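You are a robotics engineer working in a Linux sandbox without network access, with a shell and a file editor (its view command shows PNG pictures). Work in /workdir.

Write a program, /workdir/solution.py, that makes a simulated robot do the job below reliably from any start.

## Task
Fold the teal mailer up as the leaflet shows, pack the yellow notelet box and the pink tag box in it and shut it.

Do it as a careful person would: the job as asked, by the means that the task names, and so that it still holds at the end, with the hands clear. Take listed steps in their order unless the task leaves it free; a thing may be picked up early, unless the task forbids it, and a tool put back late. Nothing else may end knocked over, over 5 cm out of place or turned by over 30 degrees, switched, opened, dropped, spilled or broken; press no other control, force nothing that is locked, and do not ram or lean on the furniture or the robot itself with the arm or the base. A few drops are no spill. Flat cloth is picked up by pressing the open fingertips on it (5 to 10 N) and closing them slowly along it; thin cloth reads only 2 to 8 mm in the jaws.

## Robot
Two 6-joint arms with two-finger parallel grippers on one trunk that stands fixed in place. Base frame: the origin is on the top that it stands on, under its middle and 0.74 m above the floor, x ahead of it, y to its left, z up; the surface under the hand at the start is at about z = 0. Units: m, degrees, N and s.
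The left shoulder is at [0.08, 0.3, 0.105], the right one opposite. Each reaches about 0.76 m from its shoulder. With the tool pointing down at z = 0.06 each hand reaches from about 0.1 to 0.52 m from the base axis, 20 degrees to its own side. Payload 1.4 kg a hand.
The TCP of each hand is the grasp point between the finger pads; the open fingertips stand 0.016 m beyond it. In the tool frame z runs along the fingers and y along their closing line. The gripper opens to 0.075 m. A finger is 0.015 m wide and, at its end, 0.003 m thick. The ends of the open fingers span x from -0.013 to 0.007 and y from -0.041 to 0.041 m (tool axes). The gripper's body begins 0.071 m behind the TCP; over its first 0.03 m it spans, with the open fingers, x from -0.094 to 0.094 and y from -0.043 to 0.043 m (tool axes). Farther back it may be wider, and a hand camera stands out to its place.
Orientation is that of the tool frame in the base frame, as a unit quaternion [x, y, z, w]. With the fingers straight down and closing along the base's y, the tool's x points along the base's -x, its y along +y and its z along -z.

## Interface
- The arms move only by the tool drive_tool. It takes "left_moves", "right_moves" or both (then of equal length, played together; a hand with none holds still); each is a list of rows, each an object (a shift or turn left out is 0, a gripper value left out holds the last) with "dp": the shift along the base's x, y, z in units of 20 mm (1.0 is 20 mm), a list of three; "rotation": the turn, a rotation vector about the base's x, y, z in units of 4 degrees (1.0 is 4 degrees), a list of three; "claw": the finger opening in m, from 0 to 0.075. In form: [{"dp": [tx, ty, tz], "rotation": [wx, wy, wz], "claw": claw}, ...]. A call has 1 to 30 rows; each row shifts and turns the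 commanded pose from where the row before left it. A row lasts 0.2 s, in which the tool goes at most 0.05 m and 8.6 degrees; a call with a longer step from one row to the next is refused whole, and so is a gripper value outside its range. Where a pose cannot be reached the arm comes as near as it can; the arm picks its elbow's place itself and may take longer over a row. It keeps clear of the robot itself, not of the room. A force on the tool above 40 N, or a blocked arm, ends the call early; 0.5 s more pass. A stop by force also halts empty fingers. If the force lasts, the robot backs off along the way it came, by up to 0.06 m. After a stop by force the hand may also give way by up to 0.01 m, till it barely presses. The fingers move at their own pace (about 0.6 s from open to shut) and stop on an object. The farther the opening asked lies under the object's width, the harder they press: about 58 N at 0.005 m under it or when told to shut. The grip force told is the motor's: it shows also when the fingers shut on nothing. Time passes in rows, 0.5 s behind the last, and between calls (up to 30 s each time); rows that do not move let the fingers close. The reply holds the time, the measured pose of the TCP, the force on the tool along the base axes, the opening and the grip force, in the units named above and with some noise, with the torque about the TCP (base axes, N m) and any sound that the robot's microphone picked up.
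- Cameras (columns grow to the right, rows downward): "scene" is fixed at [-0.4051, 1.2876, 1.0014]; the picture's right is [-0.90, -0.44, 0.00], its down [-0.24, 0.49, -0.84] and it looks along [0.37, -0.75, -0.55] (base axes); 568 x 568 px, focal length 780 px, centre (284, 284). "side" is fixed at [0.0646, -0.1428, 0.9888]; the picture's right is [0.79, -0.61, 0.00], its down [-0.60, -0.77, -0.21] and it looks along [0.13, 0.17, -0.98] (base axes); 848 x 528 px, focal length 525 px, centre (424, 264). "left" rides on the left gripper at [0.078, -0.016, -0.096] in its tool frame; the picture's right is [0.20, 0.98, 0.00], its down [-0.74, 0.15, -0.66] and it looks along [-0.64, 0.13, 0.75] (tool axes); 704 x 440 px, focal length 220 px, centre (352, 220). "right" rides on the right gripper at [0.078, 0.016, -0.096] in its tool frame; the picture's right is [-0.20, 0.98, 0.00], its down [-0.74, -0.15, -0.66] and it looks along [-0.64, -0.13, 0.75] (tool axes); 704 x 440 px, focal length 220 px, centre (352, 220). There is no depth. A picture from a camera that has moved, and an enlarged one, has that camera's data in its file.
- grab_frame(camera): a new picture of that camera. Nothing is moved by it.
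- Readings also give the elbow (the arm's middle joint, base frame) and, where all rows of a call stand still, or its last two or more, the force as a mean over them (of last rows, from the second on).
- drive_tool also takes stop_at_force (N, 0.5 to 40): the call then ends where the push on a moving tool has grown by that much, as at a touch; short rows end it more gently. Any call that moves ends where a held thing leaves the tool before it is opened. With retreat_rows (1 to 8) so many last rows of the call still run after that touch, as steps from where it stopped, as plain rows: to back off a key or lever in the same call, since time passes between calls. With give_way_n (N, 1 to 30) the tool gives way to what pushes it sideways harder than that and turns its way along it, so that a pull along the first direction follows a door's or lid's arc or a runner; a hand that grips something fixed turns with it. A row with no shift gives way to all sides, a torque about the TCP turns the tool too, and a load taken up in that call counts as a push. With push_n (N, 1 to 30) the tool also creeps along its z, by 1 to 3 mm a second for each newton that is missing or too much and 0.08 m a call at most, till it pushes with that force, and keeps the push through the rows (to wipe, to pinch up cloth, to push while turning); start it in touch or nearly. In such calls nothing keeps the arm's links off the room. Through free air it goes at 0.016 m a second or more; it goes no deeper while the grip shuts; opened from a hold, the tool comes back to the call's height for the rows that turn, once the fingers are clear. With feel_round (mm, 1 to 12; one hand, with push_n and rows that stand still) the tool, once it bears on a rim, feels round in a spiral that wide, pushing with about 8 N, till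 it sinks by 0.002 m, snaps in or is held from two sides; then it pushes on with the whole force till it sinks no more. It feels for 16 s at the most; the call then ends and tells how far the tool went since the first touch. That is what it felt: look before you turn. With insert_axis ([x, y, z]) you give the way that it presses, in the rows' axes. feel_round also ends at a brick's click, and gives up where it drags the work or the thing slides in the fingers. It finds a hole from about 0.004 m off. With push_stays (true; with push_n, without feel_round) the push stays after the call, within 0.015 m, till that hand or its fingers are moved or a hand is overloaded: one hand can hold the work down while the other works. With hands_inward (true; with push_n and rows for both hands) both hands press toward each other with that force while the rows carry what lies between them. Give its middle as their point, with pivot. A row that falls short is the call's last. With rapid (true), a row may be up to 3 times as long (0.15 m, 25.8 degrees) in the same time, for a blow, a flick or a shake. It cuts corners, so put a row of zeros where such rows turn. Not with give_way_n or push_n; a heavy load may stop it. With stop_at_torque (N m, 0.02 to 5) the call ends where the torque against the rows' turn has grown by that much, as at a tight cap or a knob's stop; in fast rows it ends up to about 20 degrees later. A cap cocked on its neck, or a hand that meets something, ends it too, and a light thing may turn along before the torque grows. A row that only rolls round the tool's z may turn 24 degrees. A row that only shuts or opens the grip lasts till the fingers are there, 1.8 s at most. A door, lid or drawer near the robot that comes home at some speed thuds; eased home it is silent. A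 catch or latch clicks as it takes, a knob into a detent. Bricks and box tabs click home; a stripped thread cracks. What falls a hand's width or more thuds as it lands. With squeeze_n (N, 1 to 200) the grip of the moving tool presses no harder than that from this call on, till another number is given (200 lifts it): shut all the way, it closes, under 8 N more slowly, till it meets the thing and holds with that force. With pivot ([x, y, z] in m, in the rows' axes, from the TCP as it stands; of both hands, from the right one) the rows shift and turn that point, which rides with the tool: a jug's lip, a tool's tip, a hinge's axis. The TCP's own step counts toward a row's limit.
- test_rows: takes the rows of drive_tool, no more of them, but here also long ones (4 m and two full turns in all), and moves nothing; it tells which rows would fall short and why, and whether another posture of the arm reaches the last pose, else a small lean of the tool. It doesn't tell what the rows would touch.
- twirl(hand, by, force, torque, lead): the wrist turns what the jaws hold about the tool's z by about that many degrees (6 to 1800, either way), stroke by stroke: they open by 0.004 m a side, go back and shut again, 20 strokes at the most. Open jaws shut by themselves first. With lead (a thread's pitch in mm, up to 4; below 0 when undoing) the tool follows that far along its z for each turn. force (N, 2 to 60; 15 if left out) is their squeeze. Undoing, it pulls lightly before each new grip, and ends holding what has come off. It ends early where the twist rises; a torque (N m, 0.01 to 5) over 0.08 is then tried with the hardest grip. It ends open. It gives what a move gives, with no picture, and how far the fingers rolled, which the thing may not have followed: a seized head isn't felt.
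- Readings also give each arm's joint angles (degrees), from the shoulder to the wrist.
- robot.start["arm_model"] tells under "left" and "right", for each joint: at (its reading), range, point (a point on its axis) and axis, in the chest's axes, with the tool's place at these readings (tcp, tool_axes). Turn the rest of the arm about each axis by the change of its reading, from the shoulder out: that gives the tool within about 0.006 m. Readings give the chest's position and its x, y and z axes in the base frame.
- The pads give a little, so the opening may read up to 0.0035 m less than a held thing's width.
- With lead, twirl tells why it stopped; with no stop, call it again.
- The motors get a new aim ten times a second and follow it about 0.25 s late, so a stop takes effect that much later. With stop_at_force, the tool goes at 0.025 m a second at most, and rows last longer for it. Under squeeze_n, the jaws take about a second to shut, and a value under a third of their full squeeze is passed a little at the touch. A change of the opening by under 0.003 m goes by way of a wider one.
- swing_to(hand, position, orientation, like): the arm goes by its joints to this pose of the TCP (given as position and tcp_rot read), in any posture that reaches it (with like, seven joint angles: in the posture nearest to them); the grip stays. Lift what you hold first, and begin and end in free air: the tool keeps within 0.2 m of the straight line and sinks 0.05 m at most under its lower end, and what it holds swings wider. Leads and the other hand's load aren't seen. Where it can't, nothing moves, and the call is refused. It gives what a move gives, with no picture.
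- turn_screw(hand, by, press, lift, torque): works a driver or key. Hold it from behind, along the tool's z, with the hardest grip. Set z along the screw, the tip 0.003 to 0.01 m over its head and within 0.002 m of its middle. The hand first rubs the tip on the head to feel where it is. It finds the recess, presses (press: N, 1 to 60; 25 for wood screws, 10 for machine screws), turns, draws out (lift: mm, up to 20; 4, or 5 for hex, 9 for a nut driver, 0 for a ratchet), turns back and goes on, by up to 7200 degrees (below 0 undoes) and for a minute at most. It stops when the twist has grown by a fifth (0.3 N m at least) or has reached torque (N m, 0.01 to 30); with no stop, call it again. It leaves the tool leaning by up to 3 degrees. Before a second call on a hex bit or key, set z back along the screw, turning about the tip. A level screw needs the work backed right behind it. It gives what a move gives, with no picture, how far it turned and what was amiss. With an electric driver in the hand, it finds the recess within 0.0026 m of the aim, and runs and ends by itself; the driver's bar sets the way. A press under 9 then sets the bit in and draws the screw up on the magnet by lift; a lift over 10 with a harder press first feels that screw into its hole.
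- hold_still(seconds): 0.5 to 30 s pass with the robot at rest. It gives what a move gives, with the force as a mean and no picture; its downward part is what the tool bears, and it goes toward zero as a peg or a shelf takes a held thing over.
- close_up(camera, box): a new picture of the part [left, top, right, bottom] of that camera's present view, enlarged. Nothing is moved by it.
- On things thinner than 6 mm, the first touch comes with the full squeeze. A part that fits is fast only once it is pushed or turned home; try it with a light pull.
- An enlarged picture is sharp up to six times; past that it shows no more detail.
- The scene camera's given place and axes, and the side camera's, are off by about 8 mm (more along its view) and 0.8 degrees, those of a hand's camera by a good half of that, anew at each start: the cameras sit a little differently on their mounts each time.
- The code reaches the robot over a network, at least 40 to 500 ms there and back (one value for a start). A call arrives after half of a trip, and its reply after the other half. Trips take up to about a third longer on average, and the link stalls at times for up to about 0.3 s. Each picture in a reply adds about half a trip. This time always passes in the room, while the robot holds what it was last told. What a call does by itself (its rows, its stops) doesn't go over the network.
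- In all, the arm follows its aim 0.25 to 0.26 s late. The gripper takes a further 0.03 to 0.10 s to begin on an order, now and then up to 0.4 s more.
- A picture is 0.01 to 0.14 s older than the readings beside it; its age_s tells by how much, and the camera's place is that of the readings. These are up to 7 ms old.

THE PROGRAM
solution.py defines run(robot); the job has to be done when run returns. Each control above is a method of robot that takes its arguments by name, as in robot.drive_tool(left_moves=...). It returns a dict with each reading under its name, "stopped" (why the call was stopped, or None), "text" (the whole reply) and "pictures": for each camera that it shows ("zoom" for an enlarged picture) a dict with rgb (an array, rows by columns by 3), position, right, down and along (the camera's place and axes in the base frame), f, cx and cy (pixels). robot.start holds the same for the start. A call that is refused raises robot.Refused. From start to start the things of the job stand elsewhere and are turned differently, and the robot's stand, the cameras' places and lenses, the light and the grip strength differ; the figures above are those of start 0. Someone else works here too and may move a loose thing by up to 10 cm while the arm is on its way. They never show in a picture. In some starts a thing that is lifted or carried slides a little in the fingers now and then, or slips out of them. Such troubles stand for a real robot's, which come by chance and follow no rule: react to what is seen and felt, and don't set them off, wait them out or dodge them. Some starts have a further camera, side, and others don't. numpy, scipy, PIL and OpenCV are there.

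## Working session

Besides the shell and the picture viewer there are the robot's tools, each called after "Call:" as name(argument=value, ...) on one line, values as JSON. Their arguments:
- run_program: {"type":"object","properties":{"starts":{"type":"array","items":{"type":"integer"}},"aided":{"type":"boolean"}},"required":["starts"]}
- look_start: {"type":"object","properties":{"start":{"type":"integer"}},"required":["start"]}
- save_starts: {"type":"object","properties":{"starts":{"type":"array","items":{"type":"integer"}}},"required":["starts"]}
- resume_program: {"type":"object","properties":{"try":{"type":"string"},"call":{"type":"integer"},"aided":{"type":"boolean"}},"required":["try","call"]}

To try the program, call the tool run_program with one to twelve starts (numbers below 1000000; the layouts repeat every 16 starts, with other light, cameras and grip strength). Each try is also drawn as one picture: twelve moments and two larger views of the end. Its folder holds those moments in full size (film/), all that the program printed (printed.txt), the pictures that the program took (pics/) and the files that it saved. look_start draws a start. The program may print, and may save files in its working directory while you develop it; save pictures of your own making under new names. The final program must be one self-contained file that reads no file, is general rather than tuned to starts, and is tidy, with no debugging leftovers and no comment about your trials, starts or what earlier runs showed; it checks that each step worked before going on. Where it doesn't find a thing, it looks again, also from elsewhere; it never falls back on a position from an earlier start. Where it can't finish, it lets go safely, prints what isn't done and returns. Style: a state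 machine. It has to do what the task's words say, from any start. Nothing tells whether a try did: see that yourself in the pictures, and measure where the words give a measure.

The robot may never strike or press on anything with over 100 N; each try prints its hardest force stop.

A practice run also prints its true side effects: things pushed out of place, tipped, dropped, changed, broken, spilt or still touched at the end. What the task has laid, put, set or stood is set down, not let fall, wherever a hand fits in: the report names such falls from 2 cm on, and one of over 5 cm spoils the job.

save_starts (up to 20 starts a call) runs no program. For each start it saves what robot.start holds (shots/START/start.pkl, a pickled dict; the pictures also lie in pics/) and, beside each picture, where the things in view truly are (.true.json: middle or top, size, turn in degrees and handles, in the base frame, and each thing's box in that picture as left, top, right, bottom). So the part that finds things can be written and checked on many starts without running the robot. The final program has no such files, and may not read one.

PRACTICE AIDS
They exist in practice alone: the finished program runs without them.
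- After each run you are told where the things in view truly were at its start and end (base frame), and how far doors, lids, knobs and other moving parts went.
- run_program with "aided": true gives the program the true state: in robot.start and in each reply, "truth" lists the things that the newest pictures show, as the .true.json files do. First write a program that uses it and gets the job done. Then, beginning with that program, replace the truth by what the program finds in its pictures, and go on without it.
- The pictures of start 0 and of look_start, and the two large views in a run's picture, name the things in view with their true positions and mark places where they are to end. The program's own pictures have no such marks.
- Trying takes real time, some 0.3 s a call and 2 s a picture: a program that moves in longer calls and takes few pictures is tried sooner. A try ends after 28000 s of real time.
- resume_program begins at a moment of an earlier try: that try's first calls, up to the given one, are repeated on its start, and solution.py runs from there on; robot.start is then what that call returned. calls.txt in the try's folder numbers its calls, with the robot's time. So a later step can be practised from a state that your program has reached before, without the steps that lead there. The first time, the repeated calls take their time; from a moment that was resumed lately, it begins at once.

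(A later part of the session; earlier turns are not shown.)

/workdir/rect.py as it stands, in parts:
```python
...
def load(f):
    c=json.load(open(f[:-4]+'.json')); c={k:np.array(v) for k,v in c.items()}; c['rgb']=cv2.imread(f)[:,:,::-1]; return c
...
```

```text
truly, parts that move: teal mailer right lid wing turns from 90 (shut) to 0 (open) degrees: 0 at the start, 0 to 0 on the way, 0 at the end; teal mailer tuck flap turns from 90 (shut) to 0 (open) degrees: -0 at the start, -0 to -0 on the way, -0 at the end; teal mailer lid turns from 90 (shut) to 0 (open) degrees: -0 at the start, -0 to -0 on the way, -0 at the end; teal mailer right back ear turns from 90 (shut) to 0 (open) degrees: 0 at the start, 0 to 0 on the way, 0 at the end; teal mailer back wall turns from 90 (shut) to 0 (open) degrees: -0 at the start, -0 to -0 on the way, -0 at the end; teal mailer right inner wall turns from 90 (shut) to 0 (open) degrees: 0 at the start, 0 to 0 on the way, 0 at the end; teal mailer right wall top turns from 90 (shut) to 0 (open) degrees: 0 at the start, 0 to 0 on the way, 0 at the end; teal mailer right outer wall turns from 90 (shut) to 0 (open) degrees: -0 at the start, -0 to -0 on the way, -0 at the end

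start 19: the program ran to its end; ended at 57 s after 29 calls; force stops 0; side effects: none; picture: runs/069_start19/film.png
truly, at the start (base frame, m): teal mailer middle [0.145, -0.08, 0.002], turned -109.0 degrees; yellow notelet box middle [0.193, 0.229, 0.009], turned 116.0 degrees; teal mailer inside top [0.149, -0.081, 0.003], turned -109.0 degrees; pink tag box middle [0.248, -0.449, 0.009], turned 63.0 degrees; teal mailer left inner wall middle [0.205, 0.092, 0.002], turned to 0.0 degrees (shut 90.0, open 0.0); teal mailer left wall top middle [0.194, 0.062, 0.002], turned to 0.0 degrees (shut 90.0, open 0.0); teal mailer left back ear middle [0.261, -0.004, 0.002], turned to 0.0 degrees (shut 90.0, open 0.0); teal mailer left outer wall middle [0.184, 0.031, 0.002], turned to -0.0 degrees (shut 90.0, open 0.0); teal mailer left lid wing middle [0.338, -0.043, 0.002], turned to 0.0 degrees (shut 90.0, open 0.0); mailer leaflet middle [0.546, -0.058, 0.133], turned -79.0 degrees; teal mailer left front ear middle [0.102, 0.052, 0.002], turned to -0.0 degrees (shut 90.0, open 0.0); teal mailer right inner wall middle [0.085, -0.251, 0.002], turned to 0.0 degrees (shut 90.0, open 0.0); teal mailer right lid wing middle [0.274, -0.229, 0.002], turned to 0.0 degrees (shut 90.0, open 0.0); teal mailer right back ear middle [0.189, -0.211, 0.002], turned to 0.0 degrees (shut 90.0, open 0.0); teal mailer right wall top middle [0.096, -0.221, 0.002], turned to 0.0 degrees (shut 90.0, open 0.0); teal mailer back wall middle [0.226, -0.108, 0.002], turned to -0.0 degrees (shut 90.0, open 0.0)
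truly, at the end (base frame, m): teal mailer middle [0.145, -0.08, 0.002], turned -109.0 degrees; yellow notelet box middle [0.193, 0.229, 0.009], turned 116.0 degrees; teal mailer inside top [0.149, -0.081, 0.003], turned -109.0 degrees; pink tag box middle [0.248, -0.449, 0.009], turned 63.0 degrees; teal mailer right outer wall middle [0.107, -0.191, 0.002], turned to -0.0 degrees (shut 90.0, open 0.0); teal mailer front wall middle [0.065, -0.052, 0.002], turned to 0.0 degrees (shut 90.0, open 0.0); teal mailer right front ear middle [0.03, -0.156, 0.002], turned to -0.0 degrees (shut 90.0, open 0.0); teal mailer right wall top middle [0.096, -0.221, 0.002], turned to 0.0 degrees (shut 90.0, open 0.0); teal mailer back wall middle [0.226, -0.108, 0.002], turned to -0.0 degrees (shut 90.0, open 0.0); teal mailer right back ear middle [0.189, -0.211, 0.002], turned to 0.0 degrees (shut 90.0, open 0.0); teal mailer right inner wall middle [0.085, -0.251, 0.002], turned to 0.0 degrees (shut 90.0, open 0.0); teal mailer left outer wall middle [0.184, 0.031, 0.002], turned to -0.0 degrees (shut 90.0, open 0.0); teal mailer left front ear middle [0.102, 0.052, 0.002], turned to -0.0 degrees (shut 90.0, open 0.0); teal mailer left back ear middle [0.261, -0.004, 0.002], turned to 0.0 degrees (shut 90.0, open 0.0); teal mailer lid middle [0.305, -0.136, 0.002], turned to -0.0 degrees (shut 90.0, open 0.0); teal mailer left wall top middle [0.194, 0.062, 0.002], turned to 0.0 degrees (shut 90.0, open 0.0)
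truly, parts that move: teal mailer left inner wall turns from 90 (shut) to 0 (open) degrees: 0 at the start, 0 to 0 on the way, 0 at the end; teal mailer left wall top turns from 90 (shut) to 0 (open) degrees: 0 at the start, 0 to 0 on the way, 0 at the end; teal mailer left back ear turns from 90 (shut) to 0 (open) degrees: 0 at the start, 0 to 0 on the way, 0 at the end; teal mailer left outer wall turns from 90 (shut) to 0 (open) degrees: -0 at the start, -0 to -0 on the way, -0 at the end; teal mailer left lid wing turns from 90 (shut) to 0 (open) degrees: 0 at the start, 0 to 0 on the way, 0 at the end; teal mailer left front ear turns from 90 (shut) to 0 (open) degrees: -0 at the start, -0 to -0 on the way, -0 at the end; teal mailer right inner wall turns from 90 (shut) to 0 (open) degrees: 0 at the start, 0 to 0 on the way, 0 at the end; teal mailer right lid wing turns from 90 (shut) to 0 (open) degrees: 0 at the start, 0 to 0 on the way, 0 at the end

start 20: the program ran to its end; ended at 49 s after 29 calls; force stops 0; side effects: none; picture: runs/069_start20/film.png
truly, at the start (base frame, m): teal mailer middle [0.16, -0.071, 0.002], turned 89.0 degrees; yellow notelet box middle [0.015, -0.45, 0.009], turned 138.0 degrees; teal mailer inside top [0.156, -0.071, 0.003], turned 89.0 degrees; pink tag box middle [0.126, 0.421, 0.009], turned -177.0 degrees; teal mailer left front ear middle [0.242, -0.183, 0.002], turned to -0.0 degrees (shut 90.0, open 0.0); teal mailer left inner wall middle [0.156, -0.253, 0.002], turned to 0.0 degrees (shut 90.0, open 0.0); teal mailer left wall top middle [0.157, -0.221, 0.002], turned to 0.0 degrees (shut 90.0, open 0.0); teal mailer left outer wall middle [0.157, -0.189, 0.002], turned to -0.0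 degrees (shut 90.0, open 0.0); teal mailer front wall middle [0.245, -0.073, 0.002], turned to 0.0 degrees (shut 90.0, open 0.0); teal mailer left back ear middle [0.073, -0.179, 0.002], turned to 0.0 degrees (shut 90.0, open 0.0); teal mailer right front ear middle [0.246, 0.037, 0.002], turned to -0.0 degrees (shut 90.0, open 0.0); wood letter y middle [0.075, 0.32, -0.19], turned 90.0 degrees; teal mailer right inner wall middle [0.164, 0.11, 0.002], turned to 0.0 degrees (shut 90.0, open 0.0); star ornament middle [0.137, 0.25, -0.19], turned 90.0 degrees; wood letter h middle [0.137, -0.31, -0.19], turned 90.0 degrees; wood letter i middle [0.137, -0.24, -0.19], turned 90.0 degrees
truly, at the end (base frame, m): teal mailer middle [0.16, -0.071, 0.002], turned 89.0 degrees; yellow notelet box middle [0.015, -0.45, 0.009], turned 138.0 degrees; teal mailer inside top [0.156, -0.071, 0.003], turned 89.0 degrees; pink tag box middle [0.126, 0.421, 0.009], turned -177.0 degrees; teal mailer back wall middle [0.074, -0.07, 0.002], turned to -0.0 degrees (shut 90.0, open 0.0); teal mailer left back ear middle [0.073, -0.179, 0.002], turned to 0.0 degrees (shut 90.0, open 0.0); teal mailer left outer wall middle [0.157, -0.189, 0.002], turned to -0.0 degrees (shut 90.0, open 0.0); teal mailer lid middle [-0.01, -0.068, 0.002], turned to -0.0 degrees (shut 90.0, open 0.0); teal mailer left lid wing middle [-0.013, -0.166, 0.002], turned to 0.0 degrees (shut 90.0, open 0.0); teal mailer right back ear middle [0.078, 0.04, 0.002], turned to 0.0 degrees (shut 90.0, open 0.0); teal mailer left wall top middle [0.157, -0.221, 0.002], turned to 0.0 degrees (shut 90.0, open 0.0); teal mailer front wall middle [0.245, -0.073, 0.002], turned to 0.0 degrees (shut 90.0, open 0.0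); teal mailer right outer wall middle [0.162, 0.046, 0.002], turned to -0.0 degrees (shut 90.0, open 0.0); teal mailer right lid wing middle [-0.008, 0.031, 0.002], turned to 0.0 degrees (shut 90.0, open 0.0); teal mailer left front ear middle [0.242, -0.183, 0.002], turned to -0.0 degrees (shut 90.0, open 0.0); teal mailer left inner wall middle [0.156, -0.253, 0.002], turned to 0.0 degrees (shut 90.0, open 0.0)
truly, parts that move: teal mailer left front ear turns from 90 (shut) to 0 (open) degrees: -0 at the start, -0 to -0 on the way, -0 at the end; teal mailer left inner wall turns from 90 (shut) to 0 (open) degrees: 0 at the start, 0 to 0 on the way, 0 at the end; teal mailer left wall top turns from 90 (shut) to 0 (open) degrees: 0 at the start, 0 to 0 on the way, 0 at the end; teal mailer left outer wall turns from 90 (shut) to 0 (open) degrees: -0 at the start, -0 to -0 on the way, -0 at the end; teal mailer front wall turns from 90 (shut) to 0 (open) degrees: 0 at the start, 0 to 0 on the way, 0 at the end; teal mailer left back ear turns from 90 (shut) to 0 (open) degrees: 0 at the start, 0 to 0 on the way, 0 at the end; teal mailer right front ear turns from 90 (shut) to 0 (open) degrees: -0 at the start, -0 to -0 on the way, -0 at the end; teal mailer right inner wall turns from 90 (shut) to 0 (open) degrees: 0 at the start, 0 to 0 on the way, 0 at the end

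start 21: the program ran to its end; ended at 53 s after 29 calls; force stops 0; side effects: none; picture: runs/069_start21/film.png
truly, at the start (base frame, m): teal mailer middle [0.251, 0.12, 0.002], turned 88.0 degrees; yellow notelet box middle [0.057, -0.12, 0.009], turned -180.0 degrees; teal mailer inside top [0.247, 0.121, 0.003], turned 88.0 degrees; pink tag box middle [0.144, 0.426, 0.009], turned -110.0 degrees; teal mailer left inner wall middle [0.244, -0.061, 0.002], turned to 0.0 degrees (shut 90.0, open 0.0); teal mailer left wall top middle [0.245, -0.029, 0.002], turned to 0.0 degrees (shut 90.0, open 0.0); teal mailer left front ear middle [0.331, 0.007, 0.002], turned to -0.0 degrees (shut 90.0, open 0.0); teal mailer right inner wall middle [0.259, 0.302, 0.002], turned to 0.0 degrees (shut 90.0, open 0.0); teal mailer right lid wing middle [0.085, 0.225, 0.002], turned to 0.0 degrees (shut 90.0, open 0.0); teal mailer left outer wall middle [0.247, 0.003, 0.002], turned to -0.0 degrees (shut 90.0, open 0.0); teal mailer right back ear middle [0.172, 0.234, 0.002], turned to 0.0 degrees (shut 90.0, open 0.0); teal mailer right wall top middle [0.257, 0.27, 0.002], turned to 0.0 degrees (shut 90.0, open 0.0); teal mailer right outer wall middle [0.256, 0.238, 0.002], turned to -0.0 degrees (shut 90.0, open 0.0); teal mailer left back ear middle [0.163, 0.014, 0.002], turned to 0.0 degrees (shut 90.0, open 0.0); teal mailer front wall middle [0.336, 0.117, 0.002], turned to 0.0 degrees (shut 90.0, open 0.0); teal mailer right front ear middle [0.34, 0.227, 0.002], turned to -0.0 degrees (shut 90.0, open 0.0)
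truly, at the end (base frame, m): teal mailer middle [0.251, 0.12, 0.002], turned 88.0 degrees; yellow notelet box middle [0.057, -0.12, 0.009], turned -180.0 degrees; teal mailer inside top [0.247, 0.121, 0.003], turned 88.0 degrees; pink tag box middle [0.144, 0.426, 0.009], turned -110.0 degrees; teal mailer right inner wall middle [0.259, 0.302, 0.002], turned to 0.0 degrees (shut 90.0, open 0.0); teal mailer right wall top middle [0.257, 0.27, 0.002], turned to 0.0 degrees (shut 90.0, open 0.0); teal mailer left back ear middle [0.163, 0.014, 0.002], turned to 0.0 degrees (shut 90.0, open 0.0); teal mailer left inner wall middle [0.244, -0.061, 0.002], turned to 0.0 degrees (shut 90.0, open 0.0); teal mailer right outer wall middle [0.256, 0.238, 0.002], turned to -0.0 degrees (shut 90.0, open 0.0); teal mailer left lid wing middle [0.077, 0.029, 0.002], turned to 0.0 degrees (shut 90.0, open 0.0); teal mailer left wall top middle [0.245, -0.029, 0.002], turned to 0.0 degrees (shut 90.0, open 0.0); teal mailer right front ear middle [0.34, 0.227, 0.002], turned to -0.0 degrees (shut 90.0, open 0.0); teal mailer right back ear middle [0.172, 0.234, 0.002], turned to 0.0 degrees (shut 90.0, open 0.0); teal mailer left outer wall middle [0.247, 0.003, 0.002], turned to -0.0 degrees (shut 90.0, open 0.0); teal mailer right lid wing middle [0.085, 0.225, 0.002], turned to 0.0 degrees (shut 90.0, open 0.0); teal mailer front wall middle [0.336, 0.117, 0.002], turned to 0.0 degrees (shut 90.0, open 0.0)
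truly, parts that move: teal mailer left inner wall turns from 90 (shut) to 0 (open) degrees: 0 at the start, 0 to 0 on the way, 0 at the end; teal mailer left wall top turns from 90 (shut) to 0 (open) degrees: 0 at the start, 0 to 0 on the way, 0 at the end; teal mailer left front ear turns from 90 (shut) to 0 (open) degrees: -0 at the start, -0 to -0 on the way, -0 at the end; teal mailer right inner wall turns from 90 (shut) to 0 (open) degrees: 0 at the start, 0 to 0 on the way, 0 at the end; teal mailer right lid wing turns from 90 (shut) to 0 (open) degrees: 0 at the start, 0 to 0 on the way, 0 at the end; teal mailer left outer wall turns from 90 (shut) to 0 (open) degrees: -0 at the start, -0 to -0 on the way, -0 at the end; teal mailer right back ear turns from 90 (shut) to 0 (open) degrees: 0 at the start, 0 to 0 on the way, 0 at the end; teal mailer right wall top turns from 90 (shut) to 0 (open) degrees: 0 at the start, 0 to 0 on the way, 0 at the end

start 23: the program ran to its end; ended at 51 s after 29 calls; force stops 0; side effects: none; picture: runs/069_start23/film.png
truly, at the start (base frame, m): teal mailer middle [0.21, -0.158, 0.002], turned 51.0 degrees; yellow notelet box middle [0.205, -0.48, 0.009], turned -110.0 degrees; teal mailer inside top [0.207, -0.156, 0.003], turned 51.0 degrees; pink tag box middle [0.006, 0.134, 0.009], turned -24.0 degrees; teal mailer front wall middle [0.276, -0.212, 0.002], turned to 0.0 degrees (shut 90.0, open 0.0); teal mailer right front ear middle [0.344, -0.126, 0.002], turned to -0.0 degrees (shut 90.0, open 0.0); teal mailer left front ear middle [0.206, -0.296, 0.002], turned to -0.0 degrees (shut 90.0, open 0.0); teal mailer right outer wall middle [0.283, -0.067, 0.002], turned to -0.0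 degrees (shut 90.0, open 0.0); teal mailer left outer wall middle [0.136, -0.25, 0.002], turned to -0.0 degrees (shut 90.0, open 0.0); teal mailer right wall top middle [0.304, -0.042, 0.002], turned to 0.0 degrees (shut 90.0, open 0.0); teal mailer left wall top middle [0.116, -0.275, 0.002], turned to 0.0 degrees (shut 90.0, open 0.0); teal mailer right inner wall middle [0.324, -0.017, 0.002], turned to 0.0 degrees (shut 90.0, open 0.0); teal mailer left inner wall middle [0.096, -0.3, 0.002], turned to 0.0 degrees (shut 90.0, open 0.0); teal mailer back wall middle [0.143, -0.104, 0.002], turned to -0.0 degrees (shut 90.0, open 0.0); teal mailer left back ear middle [0.075, -0.191, 0.002], turned to 0.0 degrees (shut 90.0, open 0.0); teal mailer right lid wing middle [0.139, 0.025, 0.002], turned to 0.0 degrees (shut 90.0, open 0.0)
truly, at the end (base frame, m): teal mailer middle [0.21, -0.158, 0.002], turned 51.0 degrees; yellow notelet box middle [0.205, -0.48, 0.009], turned -110.0 degrees; teal mailer inside top [0.207, -0.156, 0.003], turned 51.0 degrees; pink tag box middle [0.006, 0.134, 0.009], turned -24.0 degrees; teal mailer back wall middle [0.143, -0.104, 0.002], turned to -0.0 degrees (shut 90.0, open 0.0); teal mailer lid middle [0.078, -0.052, 0.002], turned to -0.0 degrees (shut 90.0, open 0.0); teal mailer left back ear middle [0.075, -0.191, 0.002], turned to 0.0 degrees (shut 90.0, open 0.0); teal mailer left lid wing middle [0.015, -0.128, 0.002], turned to 0.0 degrees (shut 90.0, open 0.0); teal mailer right lid wing middle [0.139, 0.025, 0.002], turned to 0.0 degrees (shut 90.0, open 0.0); teal mailer right back ear middle [0.213, -0.02, 0.002], turned to 0.0 degrees (shut 90.0, open 0.0); teal mailer tuck flap middle [0.015, -0.001, 0.002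], turned to -0.0 degrees (shut 90.0, open 0.0); teal mailer left outer wall middle [0.136, -0.25, 0.002], turned to -0.0 degrees (shut 90.0, open 0.0); teal mailer left wall top middle [0.116, -0.275, 0.002], turned to 0.0 degrees (shut 90.0, open 0.0); teal mailer right outer wall middle [0.283, -0.067, 0.002], turned to -0.0 degrees (shut 90.0, open 0.0); teal mailer left inner wall middle [0.096, -0.3, 0.002], turned to 0.0 degrees (shut 90.0, open 0.0); teal mailer front wall middle [0.276, -0.212, 0.002], turned to 0.0 degrees (shut 90.0, open 0.0)
truly, parts that move: teal mailer front wall turns from 90 (shut) to 0 (open) degrees: 0 at the start, 0 to 0 on the way, 0 at the end; teal mailer right front ear turns from 90 (shut) to 0 (open) degrees: -0 at the start, -0 to -0 on the way, -0 at the end; teal mailer left front ear turns from 90 (shut) to 0 (open) degrees: -0 at the start, -0 to -0 on the way, -0 at the end; teal mailer right outer wall turns from 90 (shut) to 0 (open) degrees: -0 at the start, -0 to -0 on the way, -0 at the end; teal mailer left outer wall turns from 90 (shut) to 0 (open) degrees: -0 at the start, -0 to -0 on the way, -0 at the end; teal mailer right wall top turns from 90 (shut) to 0 (open) degrees: 0 at the start, 0 to 0 on the way, 0 at the end; teal mailer left wall top turns from 90 (shut) to 0 (open) degrees: 0 at the start, 0 to 0 on the way, 0 at the end; teal mailer right inner wall turns from 90 (shut) to 0 (open) degrees: 0 at the start, 0 to 0 on the way, 0 at the end

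start 24: the program ran to its end; ended at 55 s after 29 calls; force stops 0; side effects: none; picture: runs/069_start24/film.png
truly, at the start (base frame, m): teal mailer middle [0.186, -0.114, 0.002], turned 111.0 degrees; yellow notelet box middle [0.171, -0.493, 0.009], turned -5.0 degrees; teal mailer inside top [0.183, -0.115, 0.003], turned 111.0 degrees; pink tag box middle [0.22, 0.227, 0.009], turned 62.0 degrees; teal mailer left front ear middle [0.304, -0.186, 0.002], turned to -0.0 degrees (shut 90.0, open 0.0); teal mailer left inner wall middle [0.252, -0.283, 0.002], turned to 0.0 degrees (shut 90.0, open 0.0); teal mailer left wall top middle [0.24, -0.254, 0.002], turned to 0.0 degrees (shut 90.0, open 0.0); teal mailer left outer wall middle [0.229, -0.223, 0.002], turned to -0.0 degrees (shut 90.0, open 0.0); teal mailer front wall middle [0.266, -0.083, 0.002], turned to 0.0 degrees (shut 90.0, open 0.0); teal mailer left back ear middle [0.147, -0.246, 0.002], turned to 0.0 degrees (shut 90.0, open 0.0); teal mailer right front ear middle [0.225, 0.019, 0.002], turned to -0.0 degrees (shut 90.0, open 0.0); teal mailer back wall middle [0.106, -0.145, 0.002], turned to -0.0 degrees (shut 90.0, open 0.0); teal mailer left lid wing middle [0.063, -0.267, 0.002], turned to 0.0 degrees (shut 90.0, open 0.0); teal mailer right inner wall middle [0.121, 0.056, 0.002], turned to 0.0 degrees (shut 90.0, open 0.0); teal mailer right wall top middle [0.132, 0.026, 0.002], turned to 0.0 degrees (shut 90.0, open 0.0); teal mailer right outer wall middle [0.144, -0.004, 0.002], turned to -0.0 degrees (shut 90.0, open 0.0)
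truly, at the end (base frame, m): teal mailer middle [0.186, -0.114, 0.002], turned 111.0 degrees; yellow notelet box middle [0.171, -0.493, 0.009], turned -5.0 degrees; teal mailer inside top [0.183, -0.115, 0.003], turned 111.0 degrees; pink tag box middle [0.22, 0.227, 0.009], turned 62.0 degrees; teal mailer back wall middle [0.106, -0.145, 0.002], turned to -0.0 degrees (shut 90.0, open 0.0); teal mailer right back ear middle [0.068, -0.042, 0.002], turned to 0.0 degrees (shut 90.0, open 0.0); teal mailer right outer wall middle [0.144, -0.004, 0.002], turned to -0.0 degrees (shut 90.0, open 0.0); teal mailer lid middle [0.028, -0.175, 0.002], turned to -0.0 degrees (shut 90.0, open 0.0); teal mailer right lid wing middle [-0.008, -0.083, 0.002], turned to 0.0 degrees (shut 90.0, open 0.0); teal mailer right wall top middle [0.132, 0.026, 0.002], turned to 0.0 degrees (shut 90.0, open 0.0); teal mailer left back ear middle [0.147, -0.246, 0.002], turned to 0.0 degrees (shut 90.0, open 0.0); teal mailer front wall middle [0.266, -0.083, 0.002], turned to 0.0 degrees (shut 90.0, open 0.0); teal mailer right inner wall middle [0.121, 0.056, 0.002], turned to 0.0 degrees (shut 90.0, open 0.0); teal mailer right front ear middle [0.225, 0.019, 0.002], turned to -0.0 degrees (shut 90.0, open 0.0); teal mailer left outer wall middle [0.229, -0.223, 0.002], turned to -0.0 degrees (shut 90.0, open 0.0); teal mailer left lid wing middle [0.063, -0.267, 0.002], turned to 0.0 degrees (shut 90.0, open 0.0)
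truly, parts that move: teal mailer left front ear turns from 90 (shut) to 0 (open) degrees: -0 at the start, -0 to -0 on the way, -0 at the end; teal mailer left inner wall turns from 90 (shut) to 0 (open) degrees: 0 at the start, 0 to 0 on the way, 0 at the end; teal mailer left wall top turns from 90 (shut) to 0 (open) degrees: 0 at the start, 0 to 0 on the way, 0 at the end; teal mailer left outer wall turns from 90 (shut) to 0 (open) degrees: -0 at the start, -0 to -0 on the way, -0 at the end; teal mailer front wall turns from 90 (shut) to 0 (open) degrees: 0 at the start, 0 to 0 on the way, 0 at the end; teal mailer left back ear turns from 90 (shut) to 0 (open) degrees: 0 at the start, 0 to 0 on the way, 0 at the end; teal mailer right front ear turns from 90 (shut) to 0 (open) degrees: -0 at the start, -0 to -0 on the way, -0 at the end; teal mailer back wall turns from 90 (shut) to 0 (open) degrees: -0 at the start, -0 to -0 on the way, -0 at the end

start 26: the program ran to its end; ended at 50 s after 29 calls; force stops 0; side effects: none; picture: runs/069_start26/film.png
truly, at the start (base frame, m): teal mailer middle [0.437, -0.261, 0.002], turned 4.0 degrees; yellow notelet box middle [0.225, -0.18, 0.009], turned -131.0 degrees; teal mailer inside top [0.437, -0.257, 0.003], turned 4.0 degrees; pink tag box middle [0.779, -0.107, 0.009], turned -55.0 degrees; teal mailer front wall middle [0.442, -0.346, 0.002], turned to 0.0 degrees (shut 90.0, open 0.0); teal mailer left outer wall middle [0.32, -0.268, 0.002], turned to -0.0 degrees (shut 90.0, open 0.0); teal mailer left front ear middle [0.332, -0.352, 0.002], turned to -0.0 degrees (shut 90.0, open 0.0); mailer leaflet middle [0.5, 0.182, 0.133], turned 8.0 degrees; teal mailer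 left wall top middle [0.287, -0.27, 0.002], turned to 0.0 degrees (shut 90.0, open 0.0); teal mailer back wall middle [0.431, -0.175, 0.002], turned to -0.0 degrees (shut 90.0, open 0.0); teal mailer left back ear middle [0.322, -0.183, 0.002], turned to 0.0 degrees (shut 90.0, open 0.0); teal mailer left inner wall middle [0.256, -0.272, 0.002], turned to 0.0 degrees (shut 90.0, open 0.0); teal mailer right front ear middle [0.552, -0.338, 0.002], turned to -0.0 degrees (shut 90.0, open 0.0); teal mailer right outer wall middle [0.554, -0.253, 0.002], turned to -0.0 degrees (shut 90.0, open 0.0); teal mailer right back ear middle [0.541, -0.17, 0.002], turned to 0.0 degrees (shut 90.0, open 0.0); teal mailer right wall top middle [0.586, -0.251, 0.002], turned to 0.0 degrees (shut 90.0, open 0.0)
truly, at the end (base frame, m): teal mailer middle [0.437, -0.261, 0.002], turned 4.0 degrees; yellow notelet box middle [0.225, -0.18, 0.009], turned -131.0 degrees; teal mailer inside top [0.437, -0.257, 0.003], turned 4.0 degrees; pink tag box middle [0.779, -0.107, 0.009], turned -55.0 degrees; teal mailer left inner wall middle [0.256, -0.272, 0.002], turned to 0.0 degrees (shut 90.0, open 0.0); teal mailer left lid wing middle [0.328, -0.097, 0.002], turned to 0.0 degrees (shut 90.0, open 0.0); teal mailer left back ear middle [0.322, -0.183, 0.002], turned to 0.0 degrees (shut 90.0, open 0.0); teal mailer left wall top middle [0.287, -0.27, 0.002], turned to 0.0 degrees (shut 90.0, open 0.0); mailer leaflet middle [0.5, 0.182, 0.133], turned 8.0 degrees; teal mailer left outer wall middle [0.32, -0.268, 0.002], turned to -0.0 degrees (shut 90.0, open 0.0); wood letter a middle [0.19, -0.113, -0.19], turned 0.0 degrees; teal mailer lid middle [0.426, -0.092, 0.002], turned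 to -0.0 degrees (shut 90.0, open 0.0); wood letter d middle [0.19, -0.175, -0.19], turned 0.0 degrees; teal mailer left front ear middle [0.332, -0.352, 0.002], turned to -0.0 degrees (shut 90.0, open 0.0); teal mailer back wall middle [0.431, -0.175, 0.002], turned to -0.0 degrees (shut 90.0, open 0.0); teal mailer tuck flap middle [0.421, -0.012, 0.002], turned to -0.0 degrees (shut 90.0, open 0.0)
truly, parts that move: teal mailer front wall turns from 90 (shut) to 0 (open) degrees: 0 at the start, 0 to 0 on the way, 0 at the end; teal mailer left outer wall turns from 90 (shut) to 0 (open) degrees: -0 at the start, -0 to -0 on the way, -0 at the end; teal mailer left front ear turns from 90 (shut) to 0 (open) degrees: -0 at the start, -0 to -0 on the way, -0 at the end; teal mailer left wall top turns from 90 (shut) to 0 (open) degrees: 0 at the start, 0 to 0 on the way, 0 at the end; teal mailer back wall turns from 90 (shut) to 0 (open) degrees: -0 at the start, -0 to -0 on the way, -0 at the end; teal mailer left back ear turns from 90 (shut) to 0 (open) degrees: 0 at the start, 0 to 0 on the way, 0 at the end; teal mailer left inner wall turns from 90 (shut) to 0 (open) degrees: 0 at the start, 0 to 0 on the way, 0 at the end; teal mailer right front ear turns from 90 (shut) to 0 (open) degrees: -0 at the start, -0 to -0 on the way, -0 at the end

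start 27: the program ran to its end; ended at 47 s after 29 calls; force stops 0; side effects: none; picture: runs/069_start27/film.png
truly, at the start (base frame, m): teal mailer middle [0.135, -0.13, 0.002], turned -110.0 degrees; yellow notelet box middle [0.279, 0.164, 0.009], turned 93.0 degrees; teal mailer inside top [0.138, -0.132, 0.003], turned -110.0 degrees; pink tag box middle [0.175, -0.521, 0.009], turned 30.0 degrees; teal mailer tuck flap middle [0.369, -0.215, 0.002], turned to -0.0 degrees (shut 90.0, open 0.0); teal mailer right lid wing middle [0.261, -0.281, 0.002], turned to 0.0 degrees (shut 90.0, open 0.0); mailer leaflet middle [0.538, -0.169, 0.133], turned -77.0 degrees; teal mailer lid middle [0.294, -0.188, 0.002], turned to -0.0 degrees (shut 90.0, open 0.0); teal mailer left lid wing middle [0.328, -0.096, 0.002], turned to 0.0 degrees (shut 90.0, open 0.0); teal mailer right back ear middle [0.176, -0.262, 0.002], turned to 0.0 degrees (shut 90.0, open 0.0); teal mailer back wall middle [0.215, -0.16, 0.002], turned to -0.0 degrees (shut 90.0, open 0.0); teal mailer left back ear middle [0.251, -0.056, 0.002], turned to 0.0 degrees (shut 90.0, open 0.0); teal mailer right outer wall middle [0.095, -0.241, 0.002], turned to -0.0 degrees (shut 90.0, open 0.0); teal mailer right wall top middle [0.084, -0.271, 0.002], turned to 0.0 degrees (shut 90.0, open 0.0); teal mailer left inner wall middle [0.196, 0.04, 0.002], turned to 0.0 degrees (shut 90.0, open 0.0); teal mailer right inner wall middle [0.073, -0.301, 0.002], turned to 0.0 degrees (shut 90.0, open 0.0)
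truly, at the end (base frame, m): teal mailer middle [0.135, -0.13, 0.002], turned -110.0 degrees; yellow notelet box middle [0.279, 0.164, 0.009], turned 93.0 degrees; teal mailer inside top [0.138, -0.132, 0.003], turned -110.0 degrees; pink tag box middle [0.175, -0.521, 0.009], turned 30.0 degrees; teal mailer front wall middle [0.054, -0.101, 0.002], turned to 0.0 degrees (shut 90.0, open 0.0); teal mailer left outer wall middle [0.175, -0.02, 0.002], turned to -0.0 degrees (shut 90.0, open 0.0); teal mailer left front ear middle [0.093, 0.002, 0.002], turned to -0.0 degrees (shut 90.0, open 0.0); teal mailer back wall middle [0.215, -0.16, 0.002], turned to -0.0 degrees (shut 90.0, open 0.0); teal mailer left wall top middle [0.186, 0.011, 0.002], turned to 0.0 degrees (shut 90.0, open 0.0); teal mailer right front ear middle [0.018, -0.205, 0.002], turned to -0.0 degrees (shut 90.0, open 0.0); teal mailer right outer wall middle [0.095, -0.241, 0.002], turned to -0.0 degrees (shut 90.0, open 0.0); teal mailer left back ear middle [0.251, -0.056, 0.002], turned to 0.0 degrees (shut 90.0, open 0.0); teal mailer left inner wall middle [0.196, 0.04, 0.002], turned to 0.0 degrees (shut 90.0, open 0.0); teal mailer right wall top middle [0.084, -0.271, 0.002], turned to 0.0 degrees (shut 90.0, open 0.0); teal mailer right back ear middle [0.176, -0.262, 0.002], turned to 0.0 degrees (shut 90.0, open 0.0); teal mailer lid middle [0.294, -0.188, 0.002], turned to -0.0 degrees (shut 90.0, open 0.0)
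truly, parts that move: teal mailer tuck flap turns from 90 (shut) to 0 (open) degrees: -0 at the start, -0 to -0 on the way, -0 at the end; teal mailer right lid wing turns from 90 (shut) to 0 (open) degrees: 0 at the start, 0 to 0 on the way, 0 at the end; teal mailer lid turns from 90 (shut) to 0 (open) degrees: -0 at the start, -0 to -0 on the way, -0 at the end; teal mailer left lid wing turns from 90 (shut) to 0 (open) degrees: 0 at the start, 0 to 0 on the way, 0 at the end; teal mailer right back ear turns from 90 (shut) to 0 (open) degrees: 0 at the start, 0 to 0 on the way, 0 at the end; teal mailer back wall turns from 90 (shut) to 0 (open) degrees: -0 at the start, -0 to -0 on the way, -0 at the end; teal mailer left back ear turns from 90 (shut) to 0 (open) degrees: 0 at the start, 0 to 0 on the way, 0 at the end; teal mailer right outer wall turns from 90 (shut) to 0 (open) degrees: -0 at the start, -0 to -0 on the way, -0 at the end

start 29: the program ran to its end; ended at 52 s after 30 calls; force stops 0; side effects: none; picture: runs/069_start29/film.png
truly, at the start (base frame, m): teal mailer middle [0.186, 0.159, 0.002], turned 88.0 degrees; yellow notelet box middle [0.274, -0.077, 0.009], turned 145.0 degrees; teal mailer inside top [0.182, 0.159, 0.003], turned 88.0 degrees; pink tag box middle [0.003, 0.496, 0.009], turned 97.0 degrees; teal mailer right front ear middle [0.273, 0.267, 0.002], turned to -0.0 degrees (shut 90.0, open 0.0); teal mailer front wall middle [0.271, 0.157, 0.002], turned to 0.0 degrees (shut 90.0, open 0.0); teal mailer right wall top middle [0.19, 0.309, 0.002], turned to 0.0 degrees (shut 90.0, open 0.0); teal mailer right outer wall middle [0.189, 0.277, 0.002], turned to -0.0 degrees (shut 90.0,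 open 0.0); teal mailer right inner wall middle [0.191, 0.341, 0.002], turned to 0.0 degrees (shut 90.0, open 0.0); teal mailer left front ear middle [0.267, 0.047, 0.002], turned to -0.0 degrees (shut 90.0, open 0.0); teal mailer right back ear middle [0.105, 0.271, 0.002], turned to 0.0 degrees (shut 90.0, open 0.0); teal mailer back wall middle [0.101, 0.162, 0.002], turned to -0.0 degrees (shut 90.0, open 0.0); teal mailer left outer wall middle [0.183, 0.042, 0.002], turned to -0.0 degrees (shut 90.0, open 0.0); teal mailer left inner wall middle [0.181, -0.022, 0.002], turned to 0.0 degrees (shut 90.0, open 0.0); teal mailer left wall top middle [0.182, 0.009, 0.002], turned to 0.0 degrees (shut 90.0, open 0.0); star ornament middle [0.187, 0.38, -0.19], turned 90.0 degrees
truly, at the end (base frame, m): teal mailer middle [0.186, 0.159, 0.002], turned 88.0 degrees; yellow notelet box middle [0.274, -0.077, 0.009], turned 145.0 degrees; teal mailer inside top [0.182, 0.159, 0.003], turned 88.0 degrees; pink tag box middle [0.003, 0.496, 0.009], turned 97.0 degrees; teal mailer left inner wall middle [0.181, -0.022, 0.002], turned to 0.0 degrees (shut 90.0, open 0.0); teal mailer right front ear middle [0.273, 0.267, 0.002], turned to -0.0 degrees (shut 90.0, open 0.0); teal mailer left wall top middle [0.182, 0.009, 0.002], turned to 0.0 degrees (shut 90.0, open 0.0); teal mailer right wall top middle [0.19, 0.309, 0.002], turned to 0.0 degrees (shut 90.0, open 0.0); teal mailer right outer wall middle [0.189, 0.277, 0.002], turned to -0.0 degrees (shut 90.0, open 0.0); teal mailer right inner wall middle [0.191, 0.341, 0.002], turned to 0.0 degrees (shut 90.0, open 0.0); teal mailer left back ear middle [0.099, 0.052, 0.002], turned to 0.0 degrees (shut 90.0,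 open 0.0); teal mailer left outer wall middle [0.183, 0.042, 0.002], turned to -0.0 degrees (shut 90.0, open 0.0); teal mailer front wall middle [0.271, 0.157, 0.002], turned to 0.0 degrees (shut 90.0, open 0.0); teal mailer left lid wing middle [0.013, 0.066, 0.002], turned to 0.0 degrees (shut 90.0, open 0.0); teal mailer right back ear middle [0.105, 0.271, 0.002], turned to 0.0 degrees (shut 90.0, open 0.0); teal mailer left front ear middle [0.267, 0.047, 0.002], turned to -0.0 degrees (shut 90.0, open 0.0)
truly, parts that move: teal mailer right front ear turns from 90 (shut) to 0 (open) degrees: -0 at the start, -0 to -0 on the way, -0 at the end; teal mailer front wall turns from 90 (shut) to 0 (open) degrees: 0 at the start, 0 to 0 on the way, 0 at the end; teal mailer right wall top turns from 90 (shut) to 0 (open) degrees: 0 at the start, 0 to 0 on the way, 0 at the end; teal mailer right outer wall turns from 90 (shut) to 0 (open) degrees: -0 at the start, -0 to -0 on the way, -0 at the end; teal mailer right inner wall turns from 90 (shut) to 0 (open) degrees: 0 at the start, 0 to 0 on the way, 0 at the end; teal mailer left front ear turns from 90 (shut) to 0 (open) degrees: -0 at the start, -0 to -0 on the way, -0 at the end; teal mailer right back ear turns from 90 (shut) to 0 (open) degrees: 0 at the start, 0 to 0 on the way, 0 at the end; teal mailer back wall turns from 90 (shut) to 0 (open) degrees: -0 at the start, -0 to -0 on the way, -0 at the end

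start 30: the program ran to its end; ended at 46 s after 29 calls; force stops 0; side effects: none; picture: runs/069_start30/film.png
truly, at the start (base frame, m): teal mailer middle [0.238, 0.17, 0.002], turned 84.0 degrees; yellow notelet box middle [0.013, -0.121, 0.009], turned 91.0 degrees; teal mailer inside top [0.234, 0.17, 0.003], turned 84.0 degrees; pink tag box middle [0.14, 0.435, 0.009], turned 119.0 degrees; wood letter r middle [0.063, 0.47, -0.19], turned 90.0 degrees; wood letter y middle [0.125, 0.47, -0.19], turned 90.0 degrees; teal mailer left inner wall middle [0.218, -0.011, 0.002], turned to 0.0 degrees (shut 90.0, open 0.0); teal mailer left front ear middle [0.31, 0.051, 0.002], turned to -0.0 degrees (shut 90.0, open 0.0); teal mailer right inner wall middle [0.258, 0.35, 0.002], turned to 0.0 degrees (shut 90.0, open 0.0); teal mailer left wall top middle [0.222, 0.021, 0.002], turned to 0.0 degrees (shut 90.0, open 0.0); teal mailer right lid wing middle [0.08, 0.286, 0.002], turned to 0.0 degrees (shut 90.0, open 0.0); wood letter p middle [0.063, 0.4, -0.19], turned 90.0 degrees; wood letter y middle [0.125, 0.4, -0.19], turned 90.0 degrees; teal mailer right back ear middle [0.167, 0.288, 0.002], turned to 0.0 degrees (shut 90.0, open 0.0); wood letter h middle [0.187, -0.16, -0.19], turned 90.0 degrees; blue locking bar middle [0.0, 0.4, -0.183], turned 90.0 degrees
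truly, at the end (base frame, m): teal mailer middle [0.238, 0.17, 0.002], turned 84.0 degrees; yellow notelet box middle [0.013, -0.121, 0.009], turned 91.0 degrees; teal mailer inside top [0.234, 0.17, 0.003], turned 84.0 degrees; pink tag box middle [0.14, 0.435, 0.009], turned 119.0 degrees; teal mailer right outer wall middle [0.251, 0.286, 0.002], turned to -0.0 degrees (shut 90.0, open 0.0); teal mailer right wall top middle [0.255, 0.318, 0.002], turned to 0.0 degrees (shut 90.0, open 0.0); teal mailer left inner wall middle [0.218, -0.011, 0.002], turned to 0.0 degrees (shut 90.0, open 0.0); teal mailer right inner wall middle [0.258, 0.35, 0.002], turned to 0.0 degrees (shut 90.0, open 0.0); teal mailer right front ear middle [0.334, 0.269, 0.002], turned to -0.0 degrees (shut 90.0, open 0.0); teal mailer right back ear middle [0.167, 0.288, 0.002], turned to 0.0 degrees (shut 90.0, open 0.0); teal mailer left wall top middle [0.222, 0.021, 0.002], turned to 0.0 degrees (shut 90.0, open 0.0); teal mailer left back ear middle [0.142, 0.07, 0.002], turned to 0.0 degrees (shut 90.0, open 0.0); teal mailer left outer wall middle [0.225, 0.053, 0.002], turned to -0.0 degrees (shut 90.0, open 0.0); teal mailer front wall middle [0.323, 0.16, 0.002], turned to 0.0 degrees (shut 90.0, open 0.0); teal mailer left lid wing middle [0.058, 0.091, 0.002], turned to 0.0 degrees (shut 90.0, open 0.0); teal mailer back wall middle [0.153, 0.179, 0.002], turned to -0.0 degrees (shut 90.0, open 0.0)
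truly, parts that move: teal mailer left inner wall turns from 90 (shut) to 0 (open) degrees: 0 at the start, 0 to 0 on the way, 0 at the end; teal mailer left front ear turns from 90 (shut) to 0 (open) degrees: -0 at the start, -0 to -0 on the way, -0 at the end; teal mailer right inner wall turns from 90 (shut) to 0 (open) degrees: 0 at the start, 0 to 0 on the way, 0 at the end; teal mailer left wall top turns from 90 (shut) to 0 (open) degrees: 0 at the start, 0 to 0 on the way, 0 at the end; teal mailer right lid wing turns from 90 (shut) to 0 (open) degrees: 0 at the start, 0 to 0 on the way, 0 at the end; teal mailer right back ear turns from 90 (shut) to 0 (open) degrees: 0 at the start, 0 to 0 on the way, 0 at the end; teal mailer right outer wall turns from 90 (shut) to 0 (open) degrees: -0 at the start, -0 to -0 on the way, -0 at the end; teal mailer right wall top turns from 90 (shut) to 0 (open) degrees: 0 at the start, 0 to 0 on the way, 0 at the end
```

```bash
cd /workdir
python3 - <<'EOF'
import pickle,glob,numpy as np,cv2
rows=[]
for n in (16,18,19,26,27):
    ims=[cv2.resize(pickle.load(open(f'runs/069_start{n}/rec00{k}.pkl','rb'))['picture']['rgb'],(352,220),interpolation=cv2.INTER_AREA) for k in (1,3,5,7)]
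    rows.append(np.hstack(ims))
cv2.imwrite('v/a.png',np.vstack(rows)[:,:,::-1])
EOF
```

```text
(no output)
```

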